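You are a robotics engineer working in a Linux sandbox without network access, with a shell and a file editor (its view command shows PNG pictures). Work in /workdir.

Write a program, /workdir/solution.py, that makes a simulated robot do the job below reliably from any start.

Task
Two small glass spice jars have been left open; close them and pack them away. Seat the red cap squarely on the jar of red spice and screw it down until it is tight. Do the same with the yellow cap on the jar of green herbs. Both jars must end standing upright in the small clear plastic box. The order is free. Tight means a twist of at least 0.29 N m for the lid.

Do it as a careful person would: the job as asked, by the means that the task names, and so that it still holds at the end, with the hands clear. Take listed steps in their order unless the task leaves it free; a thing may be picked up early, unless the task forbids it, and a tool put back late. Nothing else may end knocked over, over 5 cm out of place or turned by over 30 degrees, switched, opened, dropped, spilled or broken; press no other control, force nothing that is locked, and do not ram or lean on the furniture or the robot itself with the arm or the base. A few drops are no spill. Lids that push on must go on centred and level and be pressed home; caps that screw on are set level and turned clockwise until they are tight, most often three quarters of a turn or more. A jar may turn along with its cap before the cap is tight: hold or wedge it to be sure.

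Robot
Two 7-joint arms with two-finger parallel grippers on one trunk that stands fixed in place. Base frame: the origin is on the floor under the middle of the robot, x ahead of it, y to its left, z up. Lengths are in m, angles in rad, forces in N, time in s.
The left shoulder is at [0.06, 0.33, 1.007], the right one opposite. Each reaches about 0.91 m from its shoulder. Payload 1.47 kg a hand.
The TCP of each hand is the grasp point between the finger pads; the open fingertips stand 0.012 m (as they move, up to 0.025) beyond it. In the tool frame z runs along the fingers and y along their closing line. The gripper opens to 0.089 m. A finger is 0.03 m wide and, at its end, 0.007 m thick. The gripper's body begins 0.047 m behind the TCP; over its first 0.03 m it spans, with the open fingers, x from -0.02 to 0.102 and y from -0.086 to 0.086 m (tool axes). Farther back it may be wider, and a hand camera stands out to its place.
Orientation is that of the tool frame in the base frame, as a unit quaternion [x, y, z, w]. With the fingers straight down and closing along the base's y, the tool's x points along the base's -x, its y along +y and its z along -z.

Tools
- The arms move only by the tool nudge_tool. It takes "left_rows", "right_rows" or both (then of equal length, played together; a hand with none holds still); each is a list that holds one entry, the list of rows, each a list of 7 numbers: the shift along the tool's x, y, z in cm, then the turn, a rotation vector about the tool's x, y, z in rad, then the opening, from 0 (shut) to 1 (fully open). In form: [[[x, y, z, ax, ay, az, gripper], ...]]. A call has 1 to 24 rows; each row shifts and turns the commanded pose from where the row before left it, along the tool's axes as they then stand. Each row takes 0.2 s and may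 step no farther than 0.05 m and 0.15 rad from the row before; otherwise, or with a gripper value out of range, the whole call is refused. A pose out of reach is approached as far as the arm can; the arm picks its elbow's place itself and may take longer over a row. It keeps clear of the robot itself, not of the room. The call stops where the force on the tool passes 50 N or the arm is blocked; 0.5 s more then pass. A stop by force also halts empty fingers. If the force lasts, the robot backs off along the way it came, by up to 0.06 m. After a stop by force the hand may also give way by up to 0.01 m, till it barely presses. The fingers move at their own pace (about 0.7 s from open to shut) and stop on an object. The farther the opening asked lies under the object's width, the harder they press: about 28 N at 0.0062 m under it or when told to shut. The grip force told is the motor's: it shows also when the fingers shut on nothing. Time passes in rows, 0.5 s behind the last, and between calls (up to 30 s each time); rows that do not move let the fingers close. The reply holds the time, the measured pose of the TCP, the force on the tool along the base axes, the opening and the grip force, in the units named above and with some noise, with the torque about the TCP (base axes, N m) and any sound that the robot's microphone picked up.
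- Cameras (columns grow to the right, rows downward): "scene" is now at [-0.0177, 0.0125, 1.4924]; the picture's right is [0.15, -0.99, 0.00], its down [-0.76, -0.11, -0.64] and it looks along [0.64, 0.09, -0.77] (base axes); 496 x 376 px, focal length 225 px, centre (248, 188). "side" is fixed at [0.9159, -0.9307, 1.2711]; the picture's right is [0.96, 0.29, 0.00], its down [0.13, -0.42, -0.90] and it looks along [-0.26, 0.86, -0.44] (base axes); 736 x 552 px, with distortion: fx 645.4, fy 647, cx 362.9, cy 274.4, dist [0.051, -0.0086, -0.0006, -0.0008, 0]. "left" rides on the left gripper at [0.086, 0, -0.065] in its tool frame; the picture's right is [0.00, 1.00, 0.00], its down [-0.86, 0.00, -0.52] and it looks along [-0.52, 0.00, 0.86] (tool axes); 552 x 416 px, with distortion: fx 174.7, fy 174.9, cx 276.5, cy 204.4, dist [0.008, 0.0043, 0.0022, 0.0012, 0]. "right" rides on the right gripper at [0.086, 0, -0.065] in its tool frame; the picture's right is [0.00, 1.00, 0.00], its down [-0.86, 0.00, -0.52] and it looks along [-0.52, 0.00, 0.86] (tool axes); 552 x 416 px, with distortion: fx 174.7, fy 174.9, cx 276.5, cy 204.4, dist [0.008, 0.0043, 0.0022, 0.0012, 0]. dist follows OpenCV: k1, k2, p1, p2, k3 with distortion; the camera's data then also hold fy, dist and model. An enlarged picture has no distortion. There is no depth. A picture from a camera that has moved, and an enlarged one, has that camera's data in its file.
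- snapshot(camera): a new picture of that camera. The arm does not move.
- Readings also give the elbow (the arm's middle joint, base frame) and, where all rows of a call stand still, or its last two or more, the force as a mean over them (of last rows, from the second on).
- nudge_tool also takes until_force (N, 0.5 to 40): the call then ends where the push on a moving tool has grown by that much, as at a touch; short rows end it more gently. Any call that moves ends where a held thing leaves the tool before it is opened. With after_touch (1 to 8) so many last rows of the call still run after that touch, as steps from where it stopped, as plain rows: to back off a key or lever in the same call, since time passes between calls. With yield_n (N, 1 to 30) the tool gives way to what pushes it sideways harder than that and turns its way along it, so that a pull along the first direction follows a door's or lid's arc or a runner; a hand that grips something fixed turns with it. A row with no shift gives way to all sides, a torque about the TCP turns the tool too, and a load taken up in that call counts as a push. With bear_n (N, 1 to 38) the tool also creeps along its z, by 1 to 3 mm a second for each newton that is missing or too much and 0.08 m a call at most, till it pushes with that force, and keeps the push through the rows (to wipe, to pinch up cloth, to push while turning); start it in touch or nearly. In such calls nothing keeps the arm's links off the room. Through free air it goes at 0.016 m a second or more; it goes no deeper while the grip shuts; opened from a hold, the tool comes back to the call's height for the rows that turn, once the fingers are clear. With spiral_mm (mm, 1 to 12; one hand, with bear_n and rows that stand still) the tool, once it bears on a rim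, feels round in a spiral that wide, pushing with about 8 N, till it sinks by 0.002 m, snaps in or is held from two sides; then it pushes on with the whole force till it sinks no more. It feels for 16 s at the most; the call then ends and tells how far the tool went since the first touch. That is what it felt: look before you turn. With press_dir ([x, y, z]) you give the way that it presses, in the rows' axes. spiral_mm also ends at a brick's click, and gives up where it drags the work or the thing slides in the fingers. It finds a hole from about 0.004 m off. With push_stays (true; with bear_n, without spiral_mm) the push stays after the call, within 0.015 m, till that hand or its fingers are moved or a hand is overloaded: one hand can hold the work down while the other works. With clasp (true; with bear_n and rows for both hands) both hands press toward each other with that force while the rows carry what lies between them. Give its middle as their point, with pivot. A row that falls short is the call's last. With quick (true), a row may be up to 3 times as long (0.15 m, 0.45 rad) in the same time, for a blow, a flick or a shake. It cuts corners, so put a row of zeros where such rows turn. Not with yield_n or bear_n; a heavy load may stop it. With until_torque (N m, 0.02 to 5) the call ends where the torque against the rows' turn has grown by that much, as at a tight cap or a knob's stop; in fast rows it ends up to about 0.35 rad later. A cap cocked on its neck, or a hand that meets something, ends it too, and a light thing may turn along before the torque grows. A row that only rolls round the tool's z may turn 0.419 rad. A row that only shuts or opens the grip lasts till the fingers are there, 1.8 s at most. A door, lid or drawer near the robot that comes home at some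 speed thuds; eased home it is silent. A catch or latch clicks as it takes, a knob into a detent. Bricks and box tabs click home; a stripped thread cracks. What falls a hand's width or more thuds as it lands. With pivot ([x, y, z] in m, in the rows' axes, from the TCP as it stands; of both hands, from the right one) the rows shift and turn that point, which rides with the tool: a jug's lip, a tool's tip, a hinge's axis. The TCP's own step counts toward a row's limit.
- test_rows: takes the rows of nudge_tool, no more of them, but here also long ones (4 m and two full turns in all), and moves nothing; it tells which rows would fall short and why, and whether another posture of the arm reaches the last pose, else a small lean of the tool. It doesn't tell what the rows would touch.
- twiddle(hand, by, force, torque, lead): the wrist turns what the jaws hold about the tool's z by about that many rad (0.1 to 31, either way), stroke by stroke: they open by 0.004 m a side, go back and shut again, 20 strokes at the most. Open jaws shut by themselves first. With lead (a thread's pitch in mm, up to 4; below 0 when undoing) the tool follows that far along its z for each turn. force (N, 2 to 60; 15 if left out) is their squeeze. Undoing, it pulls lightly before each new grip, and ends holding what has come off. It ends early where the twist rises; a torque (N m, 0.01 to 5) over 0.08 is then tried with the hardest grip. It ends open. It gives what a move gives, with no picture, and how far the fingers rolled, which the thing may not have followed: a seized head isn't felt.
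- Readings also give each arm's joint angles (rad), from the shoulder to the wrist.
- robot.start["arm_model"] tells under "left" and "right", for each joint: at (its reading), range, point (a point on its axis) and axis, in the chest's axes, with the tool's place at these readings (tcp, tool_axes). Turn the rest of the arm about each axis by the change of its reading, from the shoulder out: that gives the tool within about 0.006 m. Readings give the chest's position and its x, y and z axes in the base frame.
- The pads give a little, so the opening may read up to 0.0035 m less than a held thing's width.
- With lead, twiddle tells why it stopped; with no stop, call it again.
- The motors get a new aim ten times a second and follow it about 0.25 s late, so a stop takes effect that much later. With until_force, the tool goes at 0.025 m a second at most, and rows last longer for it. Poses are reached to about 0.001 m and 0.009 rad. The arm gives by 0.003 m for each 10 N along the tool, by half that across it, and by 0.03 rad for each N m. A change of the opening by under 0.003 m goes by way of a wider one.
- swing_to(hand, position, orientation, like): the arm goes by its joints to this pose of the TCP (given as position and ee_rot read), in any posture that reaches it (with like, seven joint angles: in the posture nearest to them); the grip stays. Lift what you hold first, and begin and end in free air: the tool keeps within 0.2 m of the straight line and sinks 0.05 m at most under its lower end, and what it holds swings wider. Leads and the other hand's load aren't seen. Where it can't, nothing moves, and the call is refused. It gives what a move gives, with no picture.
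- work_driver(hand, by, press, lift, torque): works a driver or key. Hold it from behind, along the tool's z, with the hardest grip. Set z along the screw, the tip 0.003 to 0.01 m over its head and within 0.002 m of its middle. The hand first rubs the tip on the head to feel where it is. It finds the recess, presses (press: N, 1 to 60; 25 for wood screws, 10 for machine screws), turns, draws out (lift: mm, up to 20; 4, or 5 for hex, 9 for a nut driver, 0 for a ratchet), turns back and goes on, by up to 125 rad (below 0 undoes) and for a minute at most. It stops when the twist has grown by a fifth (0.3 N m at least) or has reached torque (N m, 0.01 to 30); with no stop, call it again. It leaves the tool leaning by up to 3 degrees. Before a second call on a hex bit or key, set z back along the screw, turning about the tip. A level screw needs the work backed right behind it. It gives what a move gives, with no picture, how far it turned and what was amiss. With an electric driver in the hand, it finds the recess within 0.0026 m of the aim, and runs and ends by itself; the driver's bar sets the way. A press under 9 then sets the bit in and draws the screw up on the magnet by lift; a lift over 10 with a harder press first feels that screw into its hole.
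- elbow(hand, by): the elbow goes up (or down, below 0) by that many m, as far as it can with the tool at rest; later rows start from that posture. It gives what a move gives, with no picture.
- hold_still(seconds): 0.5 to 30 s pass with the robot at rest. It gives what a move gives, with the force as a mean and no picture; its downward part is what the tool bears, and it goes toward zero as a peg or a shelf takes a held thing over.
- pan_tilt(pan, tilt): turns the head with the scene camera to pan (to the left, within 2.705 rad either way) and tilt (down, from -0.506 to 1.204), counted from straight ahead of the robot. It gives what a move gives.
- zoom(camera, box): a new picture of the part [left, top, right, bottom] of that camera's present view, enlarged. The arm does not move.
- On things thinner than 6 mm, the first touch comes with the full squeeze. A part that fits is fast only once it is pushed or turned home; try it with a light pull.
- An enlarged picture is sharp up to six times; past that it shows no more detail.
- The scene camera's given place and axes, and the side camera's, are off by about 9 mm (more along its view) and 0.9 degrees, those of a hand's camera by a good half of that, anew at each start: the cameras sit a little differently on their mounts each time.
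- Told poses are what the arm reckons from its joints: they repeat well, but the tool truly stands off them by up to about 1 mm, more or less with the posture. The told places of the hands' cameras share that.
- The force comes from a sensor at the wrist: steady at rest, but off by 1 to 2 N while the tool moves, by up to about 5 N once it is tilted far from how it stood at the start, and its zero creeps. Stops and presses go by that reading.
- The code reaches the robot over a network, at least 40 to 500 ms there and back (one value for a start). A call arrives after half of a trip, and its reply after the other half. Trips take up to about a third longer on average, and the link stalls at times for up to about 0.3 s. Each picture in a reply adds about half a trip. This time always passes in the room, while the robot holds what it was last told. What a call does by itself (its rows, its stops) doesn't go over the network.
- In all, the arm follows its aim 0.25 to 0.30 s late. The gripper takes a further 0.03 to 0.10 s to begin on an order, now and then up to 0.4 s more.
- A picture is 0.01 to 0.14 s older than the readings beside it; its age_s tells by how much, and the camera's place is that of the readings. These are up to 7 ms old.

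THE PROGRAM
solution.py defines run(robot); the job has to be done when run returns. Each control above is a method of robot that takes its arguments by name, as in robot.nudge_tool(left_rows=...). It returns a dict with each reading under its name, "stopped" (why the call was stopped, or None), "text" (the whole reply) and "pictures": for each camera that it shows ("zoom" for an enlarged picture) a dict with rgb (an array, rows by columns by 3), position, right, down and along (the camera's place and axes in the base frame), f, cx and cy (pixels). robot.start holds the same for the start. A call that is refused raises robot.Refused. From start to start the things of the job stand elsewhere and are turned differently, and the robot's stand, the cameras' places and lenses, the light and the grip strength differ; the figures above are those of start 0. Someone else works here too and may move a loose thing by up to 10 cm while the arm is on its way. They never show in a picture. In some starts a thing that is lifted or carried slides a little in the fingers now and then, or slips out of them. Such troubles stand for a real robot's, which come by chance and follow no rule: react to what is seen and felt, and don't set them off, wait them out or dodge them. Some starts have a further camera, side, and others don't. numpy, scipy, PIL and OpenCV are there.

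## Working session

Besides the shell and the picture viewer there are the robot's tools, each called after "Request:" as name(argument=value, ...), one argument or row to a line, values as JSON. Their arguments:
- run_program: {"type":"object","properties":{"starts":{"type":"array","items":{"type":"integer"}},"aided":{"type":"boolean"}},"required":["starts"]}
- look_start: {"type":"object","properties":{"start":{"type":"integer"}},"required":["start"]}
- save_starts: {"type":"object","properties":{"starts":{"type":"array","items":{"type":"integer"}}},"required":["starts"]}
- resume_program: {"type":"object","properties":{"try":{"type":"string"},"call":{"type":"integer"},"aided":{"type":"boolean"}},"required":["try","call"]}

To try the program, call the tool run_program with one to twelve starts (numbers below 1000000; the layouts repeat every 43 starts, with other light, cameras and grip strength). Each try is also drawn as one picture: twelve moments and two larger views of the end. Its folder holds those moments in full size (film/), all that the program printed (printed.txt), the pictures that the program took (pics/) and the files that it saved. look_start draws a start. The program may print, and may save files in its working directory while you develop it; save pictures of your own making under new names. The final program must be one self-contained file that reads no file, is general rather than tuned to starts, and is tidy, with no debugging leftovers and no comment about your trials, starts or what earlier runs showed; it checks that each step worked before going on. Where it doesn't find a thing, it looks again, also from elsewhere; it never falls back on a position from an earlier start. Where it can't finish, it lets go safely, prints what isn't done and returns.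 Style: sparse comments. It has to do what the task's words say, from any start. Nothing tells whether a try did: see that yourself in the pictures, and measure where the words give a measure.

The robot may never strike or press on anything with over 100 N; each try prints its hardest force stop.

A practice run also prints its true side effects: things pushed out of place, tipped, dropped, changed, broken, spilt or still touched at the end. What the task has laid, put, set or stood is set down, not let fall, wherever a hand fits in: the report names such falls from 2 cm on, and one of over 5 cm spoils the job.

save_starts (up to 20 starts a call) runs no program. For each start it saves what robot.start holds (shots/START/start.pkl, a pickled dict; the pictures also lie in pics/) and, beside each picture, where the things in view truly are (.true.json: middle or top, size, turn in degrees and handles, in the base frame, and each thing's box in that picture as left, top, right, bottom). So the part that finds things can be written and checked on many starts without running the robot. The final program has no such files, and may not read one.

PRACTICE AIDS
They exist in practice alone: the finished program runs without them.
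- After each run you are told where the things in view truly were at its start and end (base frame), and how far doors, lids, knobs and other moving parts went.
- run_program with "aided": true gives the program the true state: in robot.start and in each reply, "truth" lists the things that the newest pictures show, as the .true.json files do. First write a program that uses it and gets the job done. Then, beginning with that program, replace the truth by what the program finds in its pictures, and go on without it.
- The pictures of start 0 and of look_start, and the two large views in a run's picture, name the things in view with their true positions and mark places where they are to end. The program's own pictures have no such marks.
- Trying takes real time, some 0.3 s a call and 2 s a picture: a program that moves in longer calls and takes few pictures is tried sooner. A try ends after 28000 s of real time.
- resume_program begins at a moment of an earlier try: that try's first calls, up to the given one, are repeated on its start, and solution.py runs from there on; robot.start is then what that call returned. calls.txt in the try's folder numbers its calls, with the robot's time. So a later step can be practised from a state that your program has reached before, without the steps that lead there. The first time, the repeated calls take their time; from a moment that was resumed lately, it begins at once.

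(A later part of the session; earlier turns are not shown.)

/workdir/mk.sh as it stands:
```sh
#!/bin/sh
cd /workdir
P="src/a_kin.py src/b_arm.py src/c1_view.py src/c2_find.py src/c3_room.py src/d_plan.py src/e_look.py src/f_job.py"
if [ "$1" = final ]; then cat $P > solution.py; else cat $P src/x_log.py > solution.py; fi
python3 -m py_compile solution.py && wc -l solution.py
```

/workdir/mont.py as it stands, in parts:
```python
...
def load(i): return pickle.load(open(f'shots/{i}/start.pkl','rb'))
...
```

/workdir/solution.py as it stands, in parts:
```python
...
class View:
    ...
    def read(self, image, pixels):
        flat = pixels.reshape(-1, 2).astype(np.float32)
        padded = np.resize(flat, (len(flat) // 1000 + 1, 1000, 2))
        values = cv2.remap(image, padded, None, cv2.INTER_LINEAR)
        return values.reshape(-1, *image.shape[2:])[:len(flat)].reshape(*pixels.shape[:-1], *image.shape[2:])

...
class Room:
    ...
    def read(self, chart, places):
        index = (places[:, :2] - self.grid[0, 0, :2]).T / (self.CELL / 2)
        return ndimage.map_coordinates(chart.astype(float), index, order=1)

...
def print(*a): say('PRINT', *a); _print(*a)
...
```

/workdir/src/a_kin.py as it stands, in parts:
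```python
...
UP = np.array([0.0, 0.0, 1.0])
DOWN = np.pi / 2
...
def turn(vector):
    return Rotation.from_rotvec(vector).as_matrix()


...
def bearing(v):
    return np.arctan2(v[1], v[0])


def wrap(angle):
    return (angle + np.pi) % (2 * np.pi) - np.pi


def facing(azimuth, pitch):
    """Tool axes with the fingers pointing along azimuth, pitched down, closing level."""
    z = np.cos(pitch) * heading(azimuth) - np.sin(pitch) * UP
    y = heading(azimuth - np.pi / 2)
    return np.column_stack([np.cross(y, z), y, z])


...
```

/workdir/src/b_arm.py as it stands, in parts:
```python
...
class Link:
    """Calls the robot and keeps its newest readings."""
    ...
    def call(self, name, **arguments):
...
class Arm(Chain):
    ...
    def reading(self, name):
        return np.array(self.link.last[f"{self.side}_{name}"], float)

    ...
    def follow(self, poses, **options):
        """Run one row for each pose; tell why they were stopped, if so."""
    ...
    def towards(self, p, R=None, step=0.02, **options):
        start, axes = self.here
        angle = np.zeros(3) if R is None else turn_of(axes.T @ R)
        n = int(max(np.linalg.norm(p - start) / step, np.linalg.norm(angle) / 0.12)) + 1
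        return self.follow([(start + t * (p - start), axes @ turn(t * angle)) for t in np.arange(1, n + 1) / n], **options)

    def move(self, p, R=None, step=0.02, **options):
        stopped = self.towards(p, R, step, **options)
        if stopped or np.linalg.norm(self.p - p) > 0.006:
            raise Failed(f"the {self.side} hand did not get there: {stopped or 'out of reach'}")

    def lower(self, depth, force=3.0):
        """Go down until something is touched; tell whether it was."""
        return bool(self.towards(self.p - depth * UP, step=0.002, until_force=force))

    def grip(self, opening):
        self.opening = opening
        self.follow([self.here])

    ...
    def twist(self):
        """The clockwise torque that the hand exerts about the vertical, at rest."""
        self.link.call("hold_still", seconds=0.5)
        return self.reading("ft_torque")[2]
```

```bash
cd /workdir; cut -c1-200 runs/017_start6/log.txt
```

```text
[  62 #37 s9] find box 0.72 - 
[  62 #37 s9] find red cap 0.71 - 
[  62 #37 s9] find yellow cap 0.83 - 
[  62 #37 s9] find jar of spice 0.43 [-1.3  2.8 -0.7] tilt 0/0 
[  62 #37 s9] find jar of herbs 0.63 [-0.   1.1 -0.7] tilt 0/0 
[  62 #37 s9] survey level 0.7593 (21s)
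[  96 #43 s10] confirm jar of spice 0.44 [ 1.6  3.2 -0.7] tilt 0/0 
[ 103 #45 s11] confirm jar of spice 0.53 [-3.8 -0.4 -0.7] tilt 0/0 
[ 108 #47 s11] take jar of spice left pitch 10 z 49 ease 1.00 w 0.0429 F 19.6 force [-0.5 -0.3  0.1] 
[ 108 #48 s12] mouth [-0.7  1.1 -0.7] tilt 0/0 body [2.8 2.8 0. ] 
[ 116 #52 s13] confirm red cap 0.68 [ 0.7 -0.6 -0.7] tilt 0/0 
[ 121 #54 s14] confirm red cap 0.75 [ 0.3 -0.6 -0.7] tilt 0/0 
[ 121 #54 s14] strayed jar of spice [-3.5 -1.7 -0.7] tilt 0/0 
[ 121 #54 s14] PRINT Looking again: the jar of spice has been moved.
[ 150 #70 s16] find box 0.73 [-0.8  0.5] yaw 0.1 
[ 150 #70 s16] find red cap 0.76 [ 1.   0.6 -0.7] tilt 0/0 
[ 150 #70 s16] find jar of spice 0.52 [-0.4 -1.9 -0.7] tilt 0/0 
[ 150 #70 s16] find jar of herbs 0.55 [ 1.3  0.6 -0.7] tilt 0/0 
[ 171 #75 s17] confirm jar of spice 0.43 [ 1.1  3.4 -0.7] tilt 0/0 
[ 178 #77 s18] confirm jar of spice 0.57 [ 3.3  3.5 -0.7] tilt 0/0 
[ 183 #79 s18] take jar of spice left pitch 10 z 50 ease 1.00 w 0.0424 F 19.9 force [-0.3 -0.3 -0.2] 
[ 183 #80 s19] mouth [ 0.1  0.5 -0.7] tilt 0/0 body [-3.8 -1.7  0. ] 
[ 189 #83 s20] confirm red cap 0.68 [ 0.6 -0.4 -0.7] tilt 0/0 
[ 195 #85 s21] confirm red cap 0.75 [ 0.4 -0.3 -0.7] tilt 0/0 
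[ 199 #87 s21] take red cap right pitch 90 z 27 ease 0.84 w 0.0392 F 20.4 force [-0.2 -0.3 -0.2] 
[ 207 #93 s23] refit red cap 0.59 d [ 2.4  0.  -0.2] err [ 0.5 -0.7 -0.4] tilt 1/0 -> [ 2.6  0.6 -0.2] tilt 1/0 
[ 211 #95 s23] lower True z 127.2 
[ 228 #96 s23]    text nudge_tool ['the right tool went since the first touch: [0.0039, -0.0051, 0.0]']
[ 229 #99 s25] refit red cap 0.64 d [-0.6 -0.   0.3] err [ 2.4  1.3 -0.7] tilt 0/0 -> [ 1.9  1.  -1. ] tilt 0/0 
[ 232 #101 s25] lower True z 126.9 
[ 250 #102 s25]    text nudge_tool ['the right tool went since the first touch: [-0.002, -0.0022, 0.0]']
[ 250 #102 s25] seat z 89.1 force [ 1.6 -2.5  5.6] err [ 1.4  1.3 -0.7] tilt 0/0 
[ 254 #104 s25] PRINT Looking again: the right hand did not get there: out of reach.
[ 280 #118 s27] find box 0.61 [1.3 0.5] yaw -0.4 
[ 280 #118 s27] find yellow cap 0.75 [-0.4  1.9 -0.7] tilt 0/0 
[ 280 #118 s27] find jar of spice* 0.66 [ 0.8  1.  -0.7] tilt 0/0 
[ 280 #118 s27] find jar of herbs 0.57 [ 0.5  1.  -0.7] tilt 0/0 
[ 300 #125 s28] confirm jar of spice 0.61 [ 1.9  3.2 -0.7] tilt 0/0 
[ 306 #127 s29] confirm jar of spice 0.67 [ 3.7  4.2 -0.7] tilt 0/0 
[ 312 #129 s29] take jar of spice left pitch 10 z 50 ease 1.00 w 0.0424 F 20.0 force [-0.1  0.6  0.3] 
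[ 378 #169 s30] screw turned 4.63 z 83.7 68:-0.02 -0:0.03/5N 68:-0.02 -0:0.06/6N 68:-0.01 -0:0.06/7N 68:-0.02 25:-0.18 20:0.20 15:0.27 13:0.31 11:0.33 10:0.34 9:0.36 | cap-mouth [ 4.5  2.  -1.5] 
[ 396 #178 s31] confirm box 0.71 [-0.1 -0.5] yaw -0.4 
[ 432 #182 s32] confirm jar of spice 0.49 [ 2.5  0.5 -0.7] tilt 0/0 
[ 438 #184 s33] confirm jar of spice 0.54 [ 1.6 -0.3 -0.7] tilt 0/0 
[ 443 #186 s33] take jar of spice right pitch 66 z 102 move 27cm lift 2 ease 0.97 w 0.0389 F 19.6 force [-0.2 -0.4  0.2] 
[ 449 #190 s34] confirm box 0.68 [-1.9  3.1] yaw -0.1 
[ 453 #192 s35] confirm box 0.62 [ 0.2 -0.5] yaw -0.5 
[ 454 #194 s36] held [ 1.  -0.7 -1.2] tilt 1/0
[ 461 #196 s36] lower True z 105.8 
[ 467 #200 s37] confirm jar of spice 0.51 [ 1.3  0.6 -0.7] tilt 0/0 
[ 481 #205 s38] confirm jar of herbs 0.60 [ 1.8 -0.1 -0.7] tilt 0/0 
[ 487 #207 s39] confirm jar of herbs 0.65 [ 0.9  1.3 -0.7] tilt 0/0 
[ 492 #209 s39] take jar of herbs right pitch 10 z 49 ease 0.93 w 0.0424 F 19.7 force [-0.7 -0.8  0. ] 
[ 492 #210 s40] mouth [ 1.3 -0.2 -0.7] tilt 0/0 body [ 1.7 -1.5  0. ] 
[ 497 #213 s41] confirm yellow cap 0.79 [-0.5  0.1 -0.7] tilt 0/0 
[ 503 #215 s42] confirm yellow cap 0.83 [ 0.5 -0.5 -0.7] tilt 0/0 
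[ 507 #217 s42] take yellow cap left pitch 90 z 25 ease 0.49 w 0.0392 F 19.6 force [ 0.  -0.7  0.1] 
[ 514 #223 s44] refit yellow cap 0.80 d [1.4 1.1 0.5] err [ 0.2 -0.5 -1.1] tilt 0/0 -> [ 1.3  1.  -1.6] tilt 0/0 
[ 518 #225 s44] lower True z 113.8 
[ 518 #225 s44] seat z 87.3 force [-0.4 -0.8  0.5] err [-0.2  1.7 -0.7] tilt 0/0 
[ 570 #258 s45] screw turned 4.52 z 85.5 129:0.01 60:0.05 129:0.01 60:0.04 129:0.01 60:0.04 129:0.00 85:-0.18 81:0.27 78:0.35 76:0.37 75:0.39 | cap-mouth [ 0.9 -0.5 -2.2] 
[ 588 #269 s46] confirm box 0.61 [ 0.1 -0.8] yaw -0.2 
[ 626 #274 s47] confirm jar of herbs 0.50 [ 1.   0.4 -0.7] tilt 0/0 
[ 632 #276 s48] confirm jar of herbs 0.57 [ 1.7  0.2 -0.7] tilt 0/0 
[ 637 #278 s48] take jar of herbs left pitch 66 z 103 move 34cm lift 2 ease 0.65 w 0.0389 F 19.7 force [-1.2 -0.5  3.1] 
[ 643 #282 s49] confirm box 0.56 [ 4.1 -1.6] yaw -0.5 
[ 646 #284 s50] confirm box 0.66 [-0.7  2.5] yaw -0.5 
[ 648 #286 s51] held [ 0.8  0.5 -0.8] tilt 1/0
[ 654 #288 s51] lower True z 107.0 
[ 660 #292 s52] confirm jar of herbs 0.51 [ 1.1  1.2 -0.7] tilt 0/0 
[ 671 #299 s54] confirm box 0.65 [ 0.  -0.2] yaw 0.0 
[ 671 #299 s54] confirm jar of spice 0.66 [-0.1  0.7 -0.7] tilt 0/0 
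[ 671 #299 s54] confirm jar of herbs 0.63 [-0.4 -0.2 -0.7] tilt 0/0 
[ 674 #300 s54] cpu 144
```

View /workdir/runs/017_start6/film.png

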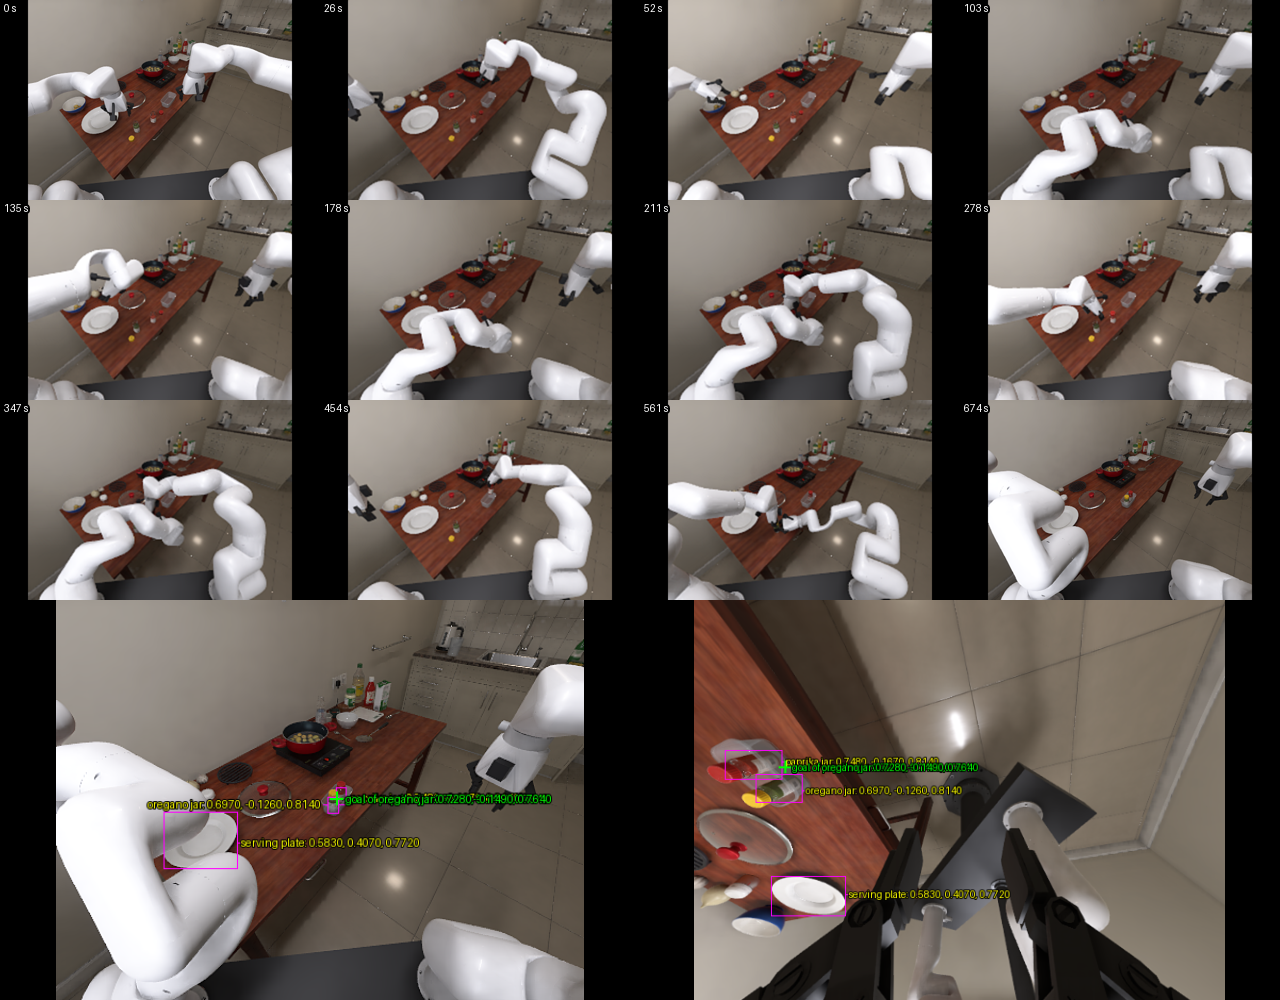

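```bash
cd /workdir && for d in runs/010* runs/013* runs/014* runs/016* runs/017*; do echo $d $(ls -l --time-style=+%H:%M:%S $d/calls.txt | awk '{print $6}') $(ls -ltr --time-style=+%H:%M:%S $d/pics | awk 'NR==2{print $6}') $(tail -1 $d/calls.txt | cut -c1-40); done; ls -la --time-style=+%H:%M:%S runs/017_start6; ls -l --time-style=+%H:%M:%S solution.py; nproc; free -g; ps aux --sort=-%cpu | head -5
```

```text
runs/010_start12 00:00:00 00:00:00 38 57.2 s snapshot
runs/010_start13 00:00:00 00:00:00 39 60.4 s zoom
runs/010_start20 00:00:00 00:00:00 36 60.0 s snapshot
runs/010_start25 00:00:00 00:00:00 41 67.5 s snapshot
runs/010_start27 00:00:00 00:00:00 36 54.5 s snapshot
runs/010_start3 00:00:00 00:00:00 40 61.2 s snapshot
runs/010_start33 00:00:00 00:00:00 40 68.9 s snapshot
runs/010_start39 00:00:00 00:00:00 34 63.0 s snapshot
runs/013_start6 00:00:00 00:00:00 141 238.4 s nudge_tool
runs/014_start0 00:00:00 00:00:00 121 226.1 s nudge_tool
runs/014_start1 00:00:00 00:00:00 38 87.2 s swing_to
runs/014_start27 00:00:00 00:00:00 148 237.5 s swing_to
runs/014_start36 00:00:00 00:00:00 257 416.5 s swing_to
runs/016_start6 00:00:00 00:00:00 281 664.3 s swing_to
runs/017_start6 00:00:00 00:00:00 300 673.9 s swing_to
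total 38528
drwxr-xr-x  4 agent agent     4096 17:47:36 .
drwxr-xr-x 26 agent agent     4096 17:20:15 ..
-rw-r--r--  1 agent agent     6469 00:00:00 calls.txt
drwxr-xr-x  2 agent agent     4096 17:47:36 film
-rw-r--r--  1 agent agent  1303917 00:00:00 film.png
-rw-r--r--  1 agent agent     5285 17:46:34 log.txt
drwxr-xr-x  2 agent agent     4096 17:46:30 pics
-rw-r--r--  1 agent agent      111 17:29:46 printed.txt
-rw-r--r--  1 agent agent 38026924 17:46:34 snaps.pkl
-rw-r--r--  1 agent agent    80628 17:20:15 solution.py
-rw-r--r-- 1 agent agent 80628 17:18:45 solution.py
2
               total        used        free      shared  buff/cache   available
Mem:               3           0           3           0           0           3
Swap:              0           0           0
USER       PID %CPU %MEM    VSZ   RSS TTY      STAT START   TIME COMMAND
root         1  0.2  0.3  65672 13276 ?        S<Ll 12:27   0:47 /process_api --firecracker-init --addr 0.0.0.0:2024 --max-ws-buffer-size 32768 --block-local-connections --log-vsock-port 5002 --control-vsock-port 5001 --listen-vsock-port 2024 --tcp-readiness-only --auth-required
root      3939  0.2  0.0      0     0 ?        I    17:13   0:04 [kdamond.0]
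root        43  0.0  0.0      0     0 ?        SN   12:27   0:03 [khugepaged]
```

```bash
cd /workdir && sed -n '90,108p' runs/017_start6/calls.txt; cat src/x_base.py | head -40; NO=1 python3 sn.py 017_start6 3 14 22 23 24 25 30
```

```text
90 205.2 s nudge_tool
91 207.3 s nudge_tool
92 207.4 s snapshot
93 207.7 s snapshot
94 209.1 s nudge_tool
95 210.6 s nudge_tool
96 228.0 s nudge_tool
97 228.9 s nudge_tool
98 229.0 s snapshot
99 229.3 s snapshot
100 230.5 s nudge_tool
101 232.1 s nudge_tool
102 250.4 s nudge_tool
103 252.4 s nudge_tool
104 254.3 s nudge_tool
105 256.0 s nudge_tool
106 258.4 s nudge_tool
107 259.4 s nudge_tool
108 261.2 s nudge_tool

import pickle
np.set_printoptions(precision=4,suppress=True,linewidth=200)
class H:
    def __init__(s,robot,side,st):
        s.robot,s.side,s.st=robot,side,st; s.C=Chain(robot.start,side); s.g=1.0
    p=property(lambda s:np.array(s.st['r'][s.side+'_position']))
    R=property(lambda s:Rotation.from_quat(s.st['r'][s.side+'_ee_rot']).as_matrix())
    q=property(lambda s:np.array(s.st['r'][s.side+'_joint angles']))
    w=property(lambda s:s.st['r'][s.side+'_gripper_width'])
    def show(s,r,tag=''):
        s.st['r']=r; h=s.side
        extra=[l for l in r['text'].split('\n') if not any(l.startswith(k) for k in ('t:','left_','right_','chest','head','truth')) and 'allow a turn' not in l]
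        print(tag,h,r['t'],s.p,'F',r[h+'_force'],'T',r[h+'_ft_torque'],'w',s.w,r[h+'_gripper_force'],'q',s.q,r['stopped'],extra)
        return r
    def rows(s,rr,tag='',**k):
        return s.show(s.robot.nudge_tool(**{s.side+'_rows':[[[float(x) for x in r] for r in rr]]},**k),tag)
    def mk(s,p1,R1=None,step=0.04):
        p0,R0=s.p,s.R; R1=R0 if R1 is None else R1
        rv=turn_of(R0.T@R1)
        n=max(1,int(np.ceil(max(np.linalg.norm(p1-p0)/step,np.linalg.norm(rv)/0.14))))
        return [[*(100*(R0@turn(rv*k/n)).T@(p1-p0)/n),*(rv/n),s.g] for k in range(n)]
    def move(s,p1,R1=None,step=0.04,tag='',**k):
        pred=s.q
        p0,R0=s.p,s.R;R2=R0 if R1 is None else R1
        for t in np.linspace(0,1,20)[1:]: pred,_=s.C.solve(pred,p0+t*(p1-p0),R0@turn(t*turn_of(R0.T@R2)))
        r=s.rows(s.mk(p1,R1,step),tag,**k); print('    pred err',s.q-pred[0],'pos',(s.p-p1)*1000); return r
    def grip(s,w):
        s.g=w/OPEN; return s.rows([[0,0,0,0,0,0,s.g]],'grip')
    def swing(s,p,R,like):
        return s.show(s.robot.swing_to(hand=s.side,position=[float(x) for x in p],orientation=[float(x) for x in Rotation.from_matrix(R).as_quat()],like=[float(x) for x in like]),'swing')
def tr(r,name,near=None):
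    c=[t for t in r['truth'] if t['name'].startswith(name) and 'centre' in t]
    if near is not None: c.sort(key=lambda t:np.linalg.norm(np.array(t['centre'][:2])-near[:2]))
    return c[0]
def side(robot,p,size=0.1):
    c=robot.start['pictures']['side']; d=p-c['position']; z=d@c['along']
    u,w=c['cx']+c['f']*(d@c['right'])/z, c['cy']+c['f']*(d@c['down'])/z; k=c['f']*size/z
    return robot.zoom(camera='side',box=[max(0,int(u-k*1.33)),max(0,int(w-k)),min(736,int(u+k*1.33)),min(552,int(w+k))])
55
```

View /workdir/v/a.png

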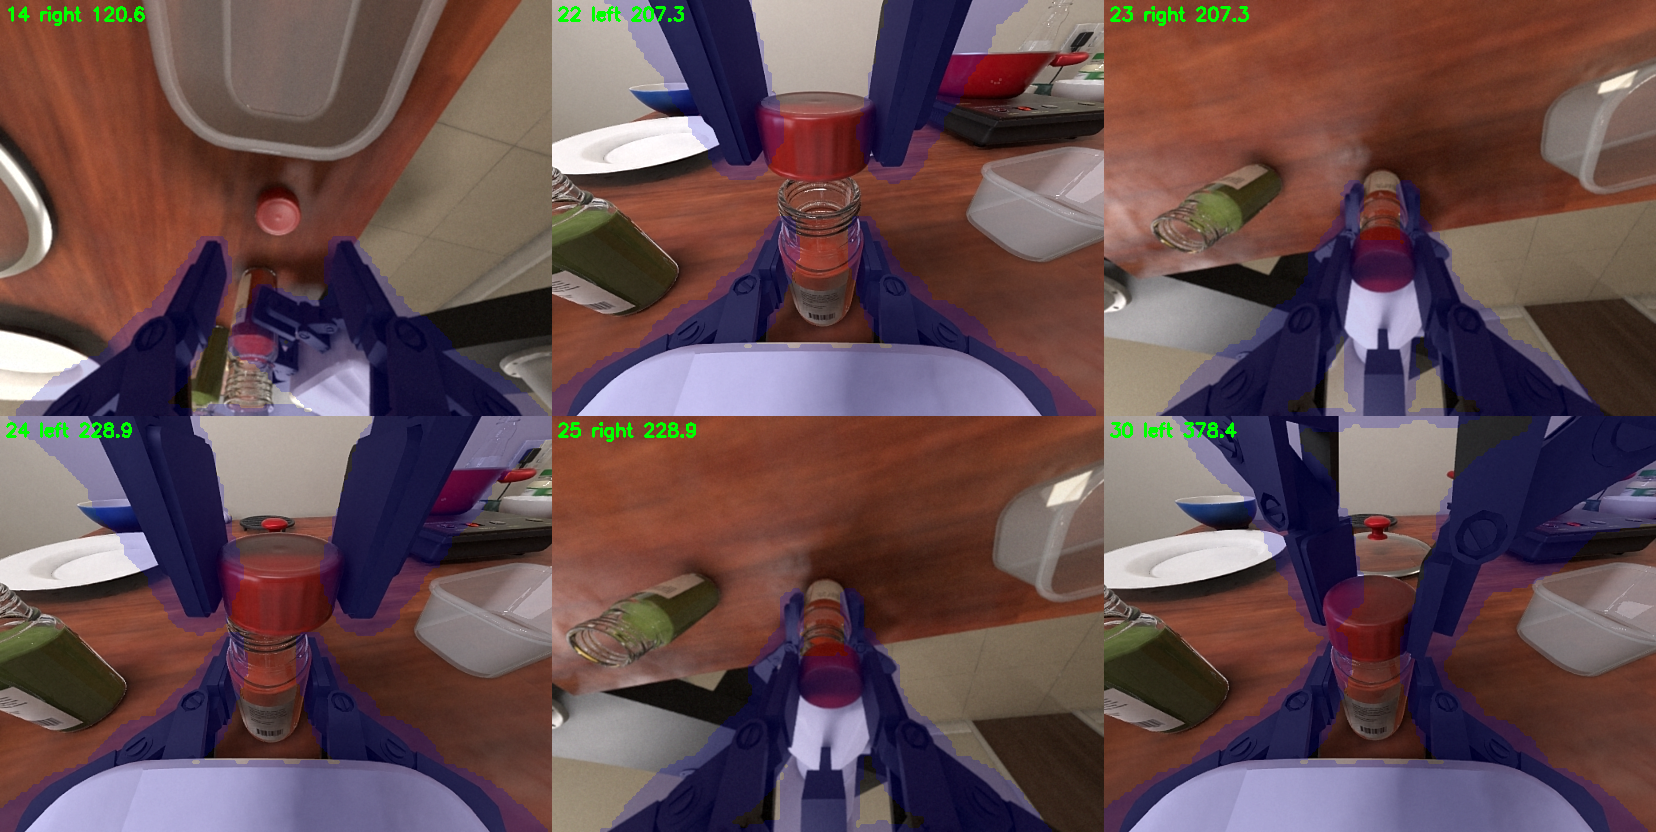

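```bash
cd /workdir && cat > src/x_probe.py <<'E'

import time, os, pickle
np.set_printoptions(precision=1,suppress=True,linewidth=200)
def wall():
    open('w','w').write('x'); return os.stat('w').st_mtime
def say(*a):
    with open('log.txt','a') as f: print(*a,file=f)
def mkarms(robot):
    s0=pickle.load(open('/workdir/shots/6/start.pkl','rb')) if 'arm_model' not in robot.start else robot.start
    class R: pass
    r=R(); r.start=s0
    link=Link(r); link.robot=robot; link.last=dict(robot.start)
    class L2: pass
    l=L2(); l.robot=r; l.last=link.last
    arms=[Arm(l,s) for s in ('left','right')]
    for a in arms: a.link=link; a.opening=0.0
    return link,arms
def run(robot):
    link,(L,C)=mkarms(robot); w0=wall(); t0=link.last['t']
    p0,R0=C.here; X,Y=R0[:,0],R0[:,1]
    def poke(x,y,depth=0.011):
        C.move(p0+X*x/1000+Y*y/1000); d=(C.p-p0)@R0*1000
        hit=C.lower(depth,2.5); z=(C.p[2]-0.76-0.0265)*1000; f=C.reading('force')@R0
        return hit,z,d[:2],f
    def up(): C.move(C.p+(p0[2]-C.p[2])*UP)
    good=[]
    for x in range(-1,7):
        r=poke(x,0); say('x',x,*r); up(); good+=[x]*(r[1]<97)
    xc=np.mean(good) if good else 2.5
    good=[]
    for y in (-3,-2,-1,1,2,3):
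        r=poke(xc,y); say('y',y,*r); up(); good+=[y]*(r[1]<97)
    yc=np.mean(good+[0]); say('centre',xc,yc,'wall',wall()-w0,'sim',link.last['t']-t0)
    for dx,dy,s in ((-3,0,4),(3,0,4),(0,3,4),(-3,0,8),(3,3,6)):
        w0=wall(); poke(xc+dx,yc+dy); t=link.last['t']
        C.follow([C.here]*2,bear_n=6,spiral_mm=s)
        say('spiral',dx,dy,s,'t',round(link.last['t']-t,1),'at',(C.p-p0)@R0*1000-[xc,yc,0],'z',round((C.p[2]-0.76-0.0265)*1000,1),C.reading('force')@R0,link.last['stopped'],[l for l in link.last['text'].split('\n') if 'touch' in l],'wall',round(wall()-w0))
        if (dx,dy)!=(3,3): up()
    a=C.p; C.grip(0.053); say('after grip',(C.p-a)@R0*1000)
    a=C.p; r=C.towards(a,turn(0.6*UP)@R0); say('after turn',(C.p-a)@R0*1000,r,C.q,link.last['text'][-600:])
E
cat src/a_kin.py src/b_arm.py src/x_probe.py > solution.py
```

```text
(no output)
```

Request:
resume_program(
  try="017_start6",
  call=94,
  aided=true,
)

```text
start 6: the program crashed; ended at 213 s after 3 calls; force stops 0; side effects: spice jar is still touched; spice jar/cap is still touched; picture: runs/018_start6/film.png
truly, at the start (base frame, m): paprika jar middle [0.533, -0.003, 0.81], turned -151.0 degrees; oregano jar middle [0.46, 0.12, 0.81], turned -150.0 degrees; food box top [0.728, -0.149, 0.764], turned 143.0 degrees; lid middle [0.396, 0.156, 0.769], turned -45.0 degrees; serving plate middle [0.583, 0.407, 0.772], turned -45.0 degrees; lid middle [0.608, -0.07, 0.769], turned -45.0 degrees; left table drawer middle [0.6, 0.106, 0.661], slid to 0.0 (shut 0.0, open 0.32); food box middle [0.728, -0.149, 0.79], turned 143.0 degrees; glass pan lid middle [0.802, 0.181, 0.796], turned -15.0 degrees
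truly, at the end (base frame, m): paprika jar middle [0.532, -0.001, 0.81], turned -151.0 degrees; oregano jar middle [0.46, 0.12, 0.81], turned -150.0 degrees; food box top [0.728, -0.149, 0.764], turned 143.0 degrees; lid middle [0.529, -0.001, 0.873], turned 19.0 degrees; lid middle [0.396, 0.156, 0.769], turned -45.0 degrees; food box middle [0.728, -0.149, 0.79], turned 143.0 degrees; glass pan lid middle [0.802, 0.181, 0.796], turned -15.0 degrees; serving plate middle [0.583, 0.407, 0.772], turned -45.0 degrees; less heat key middle [0.965, -0.095, 0.822], slid to -0.0 (shut 0.0, open 0.002)
truly, parts that move: left table drawer slides from 0 (shut) to 320 (open) mm: 0 at the start, 0 to 0 on the way, 0 at the end; less heat key slides from 0 (shut) to 2 (open) mm: -0 at the start, -0 to -0 on the way, -0 at the end; dial turns from 0 (shut) to 355 (open) degrees: 0 at the start, 0 to 0 on the way, 0 at the end
Traceback (most recent call last):
  File "solution.py", line 318, in run
    r=poke(x,0); say('x',x,*r); up(); good+=[x]*(r[1]<97)
                                            ~~~^^~~~~~~~~
TypeError: can't multiply sequence by non-int of type 'numpy.bool'
```

```bash
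cd /workdir; cut -c1-260 $(ls -d runs/018*)/log.txt
```

```text
x -1 True 99.79999999999997 [0.3 0.1] [ 0.5 -0.3 -0.5]
```

```bash
cd /workdir && sed -i 's/\*(r\[1\]<97)/*int(r[1]<97)/' src/x_probe.py && cat src/a_kin.py src/b_arm.py src/x_probe.py > solution.py
```

```text
(no output)
```

Request:
resume_program(
  try="017_start6",
  call=94,
  aided=true,
)

```text
start 6: the program ran to its end; ended at 318 s after 63 calls; force stops 0; side effects: spice jar is still touched; picture: runs/019_start6/film.png
truly, at the start (base frame, m): paprika jar middle [0.533, -0.003, 0.81], turned -151.0 degrees; oregano jar middle [0.46, 0.12, 0.81], turned -150.0 degrees; food box top [0.728, -0.149, 0.764], turned 143.0 degrees; lid middle [0.396, 0.156, 0.769], turned -45.0 degrees; serving plate middle [0.583, 0.407, 0.772], turned -45.0 degrees; lid middle [0.608, -0.07, 0.769], turned -45.0 degrees; left table drawer middle [0.6, 0.106, 0.661], slid to 0.0 (shut 0.0, open 0.32); food box middle [0.728, -0.149, 0.79], turned 143.0 degrees; glass pan lid middle [0.802, 0.181, 0.796], turned -15.0 degrees
truly, at the end (base frame, m): paprika jar middle [0.532, -0.001, 0.81], turned -151.0 degrees; oregano jar middle [0.46, 0.12, 0.81], turned -150.0 degrees; food box top [0.728, -0.149, 0.764], turned 143.0 degrees; lid middle [0.532, 0.0, 0.858], turned 15.0 degrees; left table drawer middle [0.6, 0.106, 0.661], slid to 0.0 (shut 0.0, open 0.32); lid middle [0.396, 0.156, 0.769], turned -45.0 degrees; food box middle [0.728, -0.149, 0.79], turned 143.0 degrees; glass pan lid middle [0.802, 0.181, 0.796], turned -15.0 degrees; serving plate middle [0.583, 0.407, 0.772], turned -45.0 degrees; less heat key middle [0.965, -0.095, 0.822], slid to -0.0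 (shut 0.0, open 0.002)
truly, parts that move: left table drawer slides from 0 (shut) to 320 (open) mm: 0 at the start, 0 to 0 on the way, 0 at the end; less heat key slides from 0 (shut) to 2 (open) mm: -0 at the start, -0 to -0 on the way, -0 at the end
```

```bash
cd /workdir; cut -c1-260 $(ls -d runs/019*)/log.txt
```

```text
x -1 True 99.79999999999997 [0.3 0.1] [ 0.5 -0.3 -0.5]
x 0 True 99.69999999999999 [-0.   0.2] [-0.1 -0.1  0.2]
x 1 True 99.79999999999997 [ 0.7 -0.4] [ 0.3 -0.2 -0.6]
x 2 True 99.69999999999999 [0.8 0.3] [ 0.4 -0.3 -0.3]
x 3 True 99.89999999999996 [ 2.8 -0.4] [-0.1  0.2 -0.1]
x 4 True 99.89999999999996 [3.9 0.1] [ 0.3  0.2 -0.2]
x 5 True 100.10000000000005 [ 5.3 -0.1] [0.1 0.6 0. ]
x 6 True 99.89999999999996 [ 6.  -0.9] [0.4 0.4 0.2]
y -3 True 99.99999999999994 [ 2.5 -2.3] [ 0.4 -0.2 -0.4]
y -2 True 99.99999999999994 [ 3.4 -1.9] [ 0.4 -0.4  0. ]
y -1 True 100.30000000000003 [ 1.5 -1.4] [ 0.1  0.4 -0.3]
y 1 False 92.89999999999995 [2.7 1.1] [-0.2  0.5  0.2]
y 2 False 93.30000000000003 [2.5 2. ] [0.5 0.5 0.1]
y 3 True 99.40000000000002 [3.3 2.1] [-0.   0.2 -0.3]
centre 2.5 1.0 wall 156.51766204833984 sim 49.099999999999994
spiral -3 0 4 t 8.2 at [ 0.5  1.1 16.4] z 88.0 [-0.2 -0.5 -0.1] stopped in row 2 (right hand): it sank and bears again, or is held from two sides; the commanded pose is now the measured one ['the right tool went since the first touch: [0.0031, -0.0001, -0.0113
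spiral 3 0 4 t 6.8 at [ 0.2 -0.1 16.6] z 87.8 [ 0.5  1.4 -0.7] stopped in row 2 (right hand): it sank and bears again, or is held from two sides; the commanded pose is now the measured one ['the right tool went since the first touch: [-0.0024, -0.0022, -0.0115
spiral 0 3 4 t 7.8 at [ 0.5 -0.4 16.3] z 88.1 [0.1 1.  0.1] stopped in row 2 (right hand): it sank and bears again, or is held from two sides; the commanded pose is now the measured one ['the right tool went since the first touch: [-0.0019, 0.0024, -0.0114]'] 
spiral -3 0 8 t 8.3 at [ 0.5  0.8 16.5] z 87.9 [ 0.6 -1.2 -0.1] stopped in row 2 (right hand): it sank and bears again, or is held from two sides; the commanded pose is now the measured one ['the right tool went since the first touch: [0.0028, 0.0001, -0.0114]
spiral 3 3 6 t 6.7 at [ 0.5  0.1 16.5] z 87.9 [ 0.4  0.6 -0.7] stopped in row 2 (right hand): it sank and bears again, or is held from two sides; the commanded pose is now the measured one ['the right tool went since the first touch: [-0.0032, 0.0021, -0.0114]
after grip [-0.1 -0.1  0.1]
after turn [ 0.7 -0.  -0.4] None [ 0.   0.6  0.7  1.7 -0.4  1.  -0.3] s: [1.087, 0.829, -0.066, 1.761, -1.396, 1.408, 2.581]
left_elbow: [0.18, 0.109, 1.1669]
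right_position: [0.5328, 0.0001, 0.8747]
right_ee_rot: [0.83, 0.558, 0.0, -0.001]
right_force: [0.0, 0.1, -0.3]
right_ft_torque: [-0.04, 0.0, -0.02]
right_gripper_width: 0.0532
right_gripper_force: 0.0
right_joint angles: [0.017, 0.557, 0.716, 1.703, -0.412, 1.037, -0.312]
right_elbow: [0.248, -0.292, 1.235]
right joints allow a turn about the tool's z of: [3.665, -3.142]
chest position: [-0.0001, 0.0001, 1.007]
chest axes: [[1.0, 0.0, 0.0], [0.0, 1.0, 0.0], [0.0, 0.0, 1.0]]
head pan, tilt: [-0.091, 0.784]
```

```bash
cd /workdir && python3 - <<'E'
s=open('src/x_probe.py').read()
s=s[:s.index('def run(robot)')]+'''def run(robot):
    link,(L,C)=mkarms(robot)
    p0,R0=C.here; X,Y=R0[:,0],R0[:,1]; c=p0+0.003*X+0.0012*Y; az=bearing(X); axis=np.array([*c[:2],0.76])
    def tr():
        t=link.call('snapshot',camera='left')['truth']
        return [(x['name'][:3],x['centre'],x['tilt'],x['yaw']) for x in t if x['name'] in('lid','paprika jar') and np.linalg.norm(np.array(x['centre'][:2])-c[:2])<0.03]
    def z(): return round((C.p[2]-0.76-0.0265)*1000,1)
    def wind(angle,**o):
        p,R=C.here; n=int(abs(angle)/0.1)+1
        return C.follow([(axis+turn(-angle*k/n*UP)@(p-axis),turn(-angle*k/n*UP)@R) for k in range(1,n+1)],**o)
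    def spin(angle,**o):
        p,R=C.here; n=int(abs(angle)/0.1)+1
        return C.follow([(p,R@turn(angle*k/n*UP)) for k in range(1,n+1)],**o)
    foot=c-0.0265*UP
    for tilt in (0.25,0.14):
        R=R0@turn([0,tilt,0]); C.move(foot+0.003*UP-0.0265*R[:,2],R); C.lower(0.026,2.5); z0=z()
        r=C.follow([C.here]*2,bear_n=6,spiral_mm=5); say('tilt',tilt,z0,z(),r and r[:60],tr())
        if tilt>0.2: C.move(C.p+0.015*UP); say('lifted',tr())
    a=bearing(C.R[:,0]); r=spin(1.0,bear_n=5,until_torque=0.12); say('spin',round(wrap(a-bearing(C.R[:,0])),2),r,z(),round(C.twist(),2),tr(),[l for l in link.last['text'].split('\\n') if 'sound' in l or 'heard' in l])
    total=0
    for k in range(5):
        C.grip(0.053); say('open',tr()) if k==0 else 0
        C.move(axis+0.1145*UP,facing(az+0.6,DOWN)); C.grip(0.0); rest=C.twist(); a=bearing(C.R[:,0])
        r=wind(1.2,bear_n=5,until_torque=0.12); total+=wrap(a-bearing(C.R[:,0])); say('stroke',round(total,2),r and r[:50],z(),round(C.twist()-rest,2),tr())
        if r: break
'''
open('src/x_probe.py','w').write(s)
E
cat src/a_kin.py src/b_arm.py src/x_probe.py > solution.py
```

```text
(no output)
```

Request:
resume_program(
  try="017_start6",
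  call=94,
  aided=true,
)

```text
start 6: the program ran to its end; ended at 292 s after 42 calls; force stops 0; side effects: spice jar is still touched; spice jar/cap is still touched; picture: runs/020_start6/film.png
truly, at the start (base frame, m): paprika jar middle [0.533, -0.003, 0.81], turned -151.0 degrees; oregano jar middle [0.46, 0.12, 0.81], turned -150.0 degrees; food box top [0.728, -0.149, 0.764], turned 143.0 degrees; lid middle [0.396, 0.156, 0.769], turned -45.0 degrees; serving plate middle [0.583, 0.407, 0.772], turned -45.0 degrees; lid middle [0.608, -0.07, 0.769], turned -45.0 degrees; left table drawer middle [0.6, 0.106, 0.661], slid to 0.0 (shut 0.0, open 0.32); food box middle [0.728, -0.149, 0.79], turned 143.0 degrees; glass pan lid middle [0.802, 0.181, 0.796], turned -15.0 degrees
truly, at the end (base frame, m): paprika jar middle [0.531, 0.0, 0.81], turned -151.0 degrees; oregano jar middle [0.46, 0.12, 0.81], turned -150.0 degrees; food box top [0.728, -0.149, 0.764], turned 143.0 degrees; lid middle [0.531, -0.001, 0.855], turned 113.0 degrees; lid middle [0.396, 0.156, 0.769], turned -45.0 degrees; food box middle [0.728, -0.149, 0.79], turned 143.0 degrees; glass pan lid middle [0.802, 0.181, 0.796], turned -15.0 degrees; serving plate middle [0.583, 0.407, 0.772], turned -45.0 degrees; less heat key middle [0.965, -0.095, 0.822], slid to -0.0 (shut 0.0, open 0.002)
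truly, parts that move: left table drawer slides from 0 (shut) to 320 (open) mm: 0 at the start, 0 to 0 on the way, 0 at the end; less heat key slides from 0 (shut) to 2 (open) mm: -0 at the start, -0 to -0 on the way, -0 at the end
```

```bash
cd /workdir; cut -c1-300 $(ls -d runs/020*)/log.txt
```

```text
tilt 0.25 103.3 90.8 stopped in row 2 (right hand): it sank and bears again, or i [('pap', [0.532, -0.001, 0.81], 0, -151.0), ('lid', [0.531, -0.002, 0.861], 14, 16.0)]
lifted [('pap', [0.532, -0.001, 0.81], 0, -151.0), ('lid', [0.531, -0.002, 0.876], 14, 16.0)]
tilt 0.14 90.0 89.8 None [('pap', [0.531, -0.001, 0.81], 1, -151.0), ('lid', [0.529, -0.002, 0.859], 8, 16.0)]
spin 0.85 stopped in row 10 (right hand): the torque grew by the amount asked; the commanded pose is now the measured one 87.9 -0.02 [('pap', [0.531, -0.001, 0.811], 3, -151.0), ('lid', [0.53, -0.002, 0.858], 3, -33.0)] []
open [('pap', [0.531, -0.001, 0.811], 3, -151.0), ('lid', [0.53, -0.002, 0.858], 3, -34.0)]
stroke 1.2 None 87.6 0.05 [('pap', [0.532, 0.0, 0.81], 2, -151.0), ('lid', [0.531, 0.0, 0.857], 2, -102.0)]
stroke 2.4 None 84.6 0.06 [('pap', [0.532, 0.0, 0.81], 1, -151.0), ('lid', [0.531, 0.0, 0.856], 1, -171.0)]
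stroke 3.6 None 83.9 0.07 [('pap', [0.532, 0.0, 0.81], 1, -151.0), ('lid', [0.531, 0.0, 0.855], 1, 120.0)]
stroke 3.73 stopped in row 3 (right hand): the torque grew by  85.4 -0.17 [('pap', [0.531, 0.0, 0.81], 1, -151.0), ('lid', [0.531, -0.001, 0.855], 1, 113.0)]
```

Request:
run_program(
  starts=[0,1,27],
  aided=true,
)

```text
start 0: the program ran to its end; ended at 6 s after 3 calls; force stops 0; side effects: none; picture: runs/021_start0/film.png
truly, at the start (base frame, m): paprika jar middle [0.527, 0.078, 0.81], turned -32.0 degrees; oregano jar middle [0.521, 0.211, 0.81], turned -173.0 degrees; food box top [0.917, -0.346, 0.764], turned -30.0 degrees; lid middle [0.431, 0.12, 0.769], turned -45.0 degrees; serving plate middle [0.619, 0.371, 0.772], turned -45.0 degrees; lid middle [0.643, -0.106, 0.769], turned -45.0 degrees
truly, at the end (base frame, m): paprika jar middle [0.527, 0.078, 0.81], turned -32.0 degrees; oregano jar middle [0.521, 0.211, 0.81], turned -173.0 degrees; food box top [0.917, -0.346, 0.764], turned -30.0 degrees; lid middle [0.643, -0.106, 0.769], turned -45.0 degrees; food box middle [0.917, -0.346, 0.79], turned -30.0 degrees; less heat key middle [1.001, -0.131, 0.822], slid to -0.0 (shut 0.0, open 0.002); left table drawer middle [0.636, 0.07, 0.661], slid to 0.0 (shut 0.0, open 0.32); glass pan lid middle [0.838, 0.145, 0.796], turned -15.0 degrees; lid middle [0.431, 0.12, 0.769], turned -45.0 degrees; serving plate middle [0.619, 0.371, 0.772], turned -45.0 degrees
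truly, parts that move: less heat key slides from 0 (shut) to 2 (open) mm: -0 at the start, -0 to -0 on the way, -0 at the end; left table drawer slides from 0 (shut) to 320 (open) mm: 0 at the start, 0 to 0 on the way, 0 at the end
KeyError: 't'

start 1: the program ran to its end; ended at 12 s after 6 calls; force stops 0; side effects: none; picture: runs/021_start1/film.png
truly, at the start (base frame, m): paprika jar middle [0.299, -0.413, 0.81], turned -68.0 degrees; oregano jar middle [0.369, -0.345, 0.81], turned 123.0 degrees; food box top [0.34, -0.702, 0.764], turned 99.0 degrees; lid middle [0.34, -0.17, 0.769], turned -90.0 degrees; lid middle [0.33, -0.48, 0.769], turned -90.0 degrees; serving plate middle [0.65, -0.125, 0.772], turned -90.0 degrees; food box middle [0.34, -0.702, 0.79], turned 99.0 degrees; less heat key middle [0.565, -0.75, 0.822], slid to -0.0 (shut 0.0, open 0.002); glass pan lid middle [0.645, -0.44, 0.796], turned -60.0 degrees; left table drawer middle [0.449, -0.35, 0.661], slid to 0.0 (shut 0.0, open 0.32)
truly, at the end (base frame, m): paprika jar middle [0.299, -0.413, 0.81], turned -68.0 degrees; oregano jar middle [0.369, -0.345, 0.81], turned 123.0 degrees; food box top [0.34, -0.702, 0.764], turned 99.0 degrees; food box middle [0.34, -0.702, 0.79], turned 99.0 degrees; less heat key middle [0.565, -0.75, 0.822], slid to -0.0 (shut 0.0, open 0.002); lid middle [0.33, -0.48, 0.769], turned -90.0 degrees; more heat key middle [0.564, -0.86, 0.822], slid to -0.0 (shut 0.0, open 0.002); hob power key middle [0.563, -0.943, 0.822], slid to -0.0 (shut 0.0, open 0.002); glass pan lid middle [0.645, -0.44, 0.796], turned -60.0 degrees; baby potato middle [0.725, -0.771, 0.838], turned 20.0 degrees; baby potato middle [0.676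, -0.875, 0.841], turned -80.0 degrees; baby potato middle [0.722, -0.806, 0.842], turned -20.0 degrees; baby potato middle [0.707, -0.858, 0.839], turned -90.0 degrees; induction hob middle [0.7, -0.849, 0.791], turned -90.0 degrees; two-handled pan middle [0.748, -0.847, 0.862], turned -107.0 degrees; baby potato middle [0.762, -0.801, 0.84], turned -55.0 degrees
truly, parts that move: less heat key slides from 0 (shut) to 2 (open) mm: -0 at the start, -0 to -0 on the way, -0 at the end; left table drawer slides from 0 (shut) to 320 (open) mm: 0 at the start, 0 to 0 on the way, 0 at the end; more heat key slides from 0 (shut) to 2 (open) mm: -0 at the start, -0 to -0 on the way, -0 at the end; hob power key slides from 0 (shut) to 2 (open) mm: -0 at the start, -0 to -0 on the way, -0 at the end
KeyError: 't'

start 27: the program ran to its end; ended at 5 s after 3 calls; force stops 0; side effects: none; picture: runs/021_start27/film.png
truly, at the start (base frame, m): paprika jar middle [0.465, -0.066, 0.81], turned 105.0 degrees; oregano jar middle [0.53, 0.183, 0.81], turned -118.0 degrees; food box top [0.607, -0.316, 0.764], turned -159.0 degrees; lid middle [0.53, 0.02, 0.769], turned -90.0 degrees; food box middle [0.607, -0.316, 0.79], turned -159.0 degrees; lid middle [0.54, 0.33, 0.769], turned -90.0 degrees; less heat key middle [0.765, -0.25, 0.822], slid to -0.0 (shut 0.0, open 0.002); more heat key middle [0.764, -0.36, 0.822], slid to -0.0 (shut 0.0, open 0.002)
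truly, at the end (base frame, m): paprika jar middle [0.465, -0.066, 0.81], turned 105.0 degrees; oregano jar middle [0.53, 0.183, 0.81], turned -118.0 degrees; food box top [0.607, -0.316, 0.764], turned -159.0 degrees; hob power key middle [0.763, -0.443, 0.822], slid to -0.0 (shut 0.0, open 0.002); food box middle [0.607, -0.316, 0.79], turned -159.0 degrees; more heat key middle [0.764, -0.36, 0.822], slid to -0.0 (shut 0.0, open 0.002); less heat key middle [0.765, -0.25, 0.822], slid to -0.0 (shut 0.0, open 0.002); lid middle [0.54, 0.33, 0.769], turned -90.0 degrees; baby potato middle [0.907, -0.358, 0.839], turned -90.0 degrees; skimmer middle [0.765, -0.81, 0.769], turned 88.0 degrees; baby potato middle [0.93, -0.413, 0.84], turned -115.0 degrees
truly, parts that move: less heat key slides from 0 (shut) to 2 (open) mm: -0 at the start, -0 to -0 on the way, -0 at the end; more heat key slides from 0 (shut) to 2 (open) mm: -0 at the start, -0 to -0 on the way, -0 at the end; hob power key slides from 0 (shut) to 2 (open) mm: -0 at the start, -0 to -0 on the way, -0 at the end
KeyError: 't'
```

```bash
cd /workdir && sed -i "s/r\['t'\] - t0\]/self.last['t'] - t0]/" src/x_log.py && ./mk.sh
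```

```text
1704 solution.py
```

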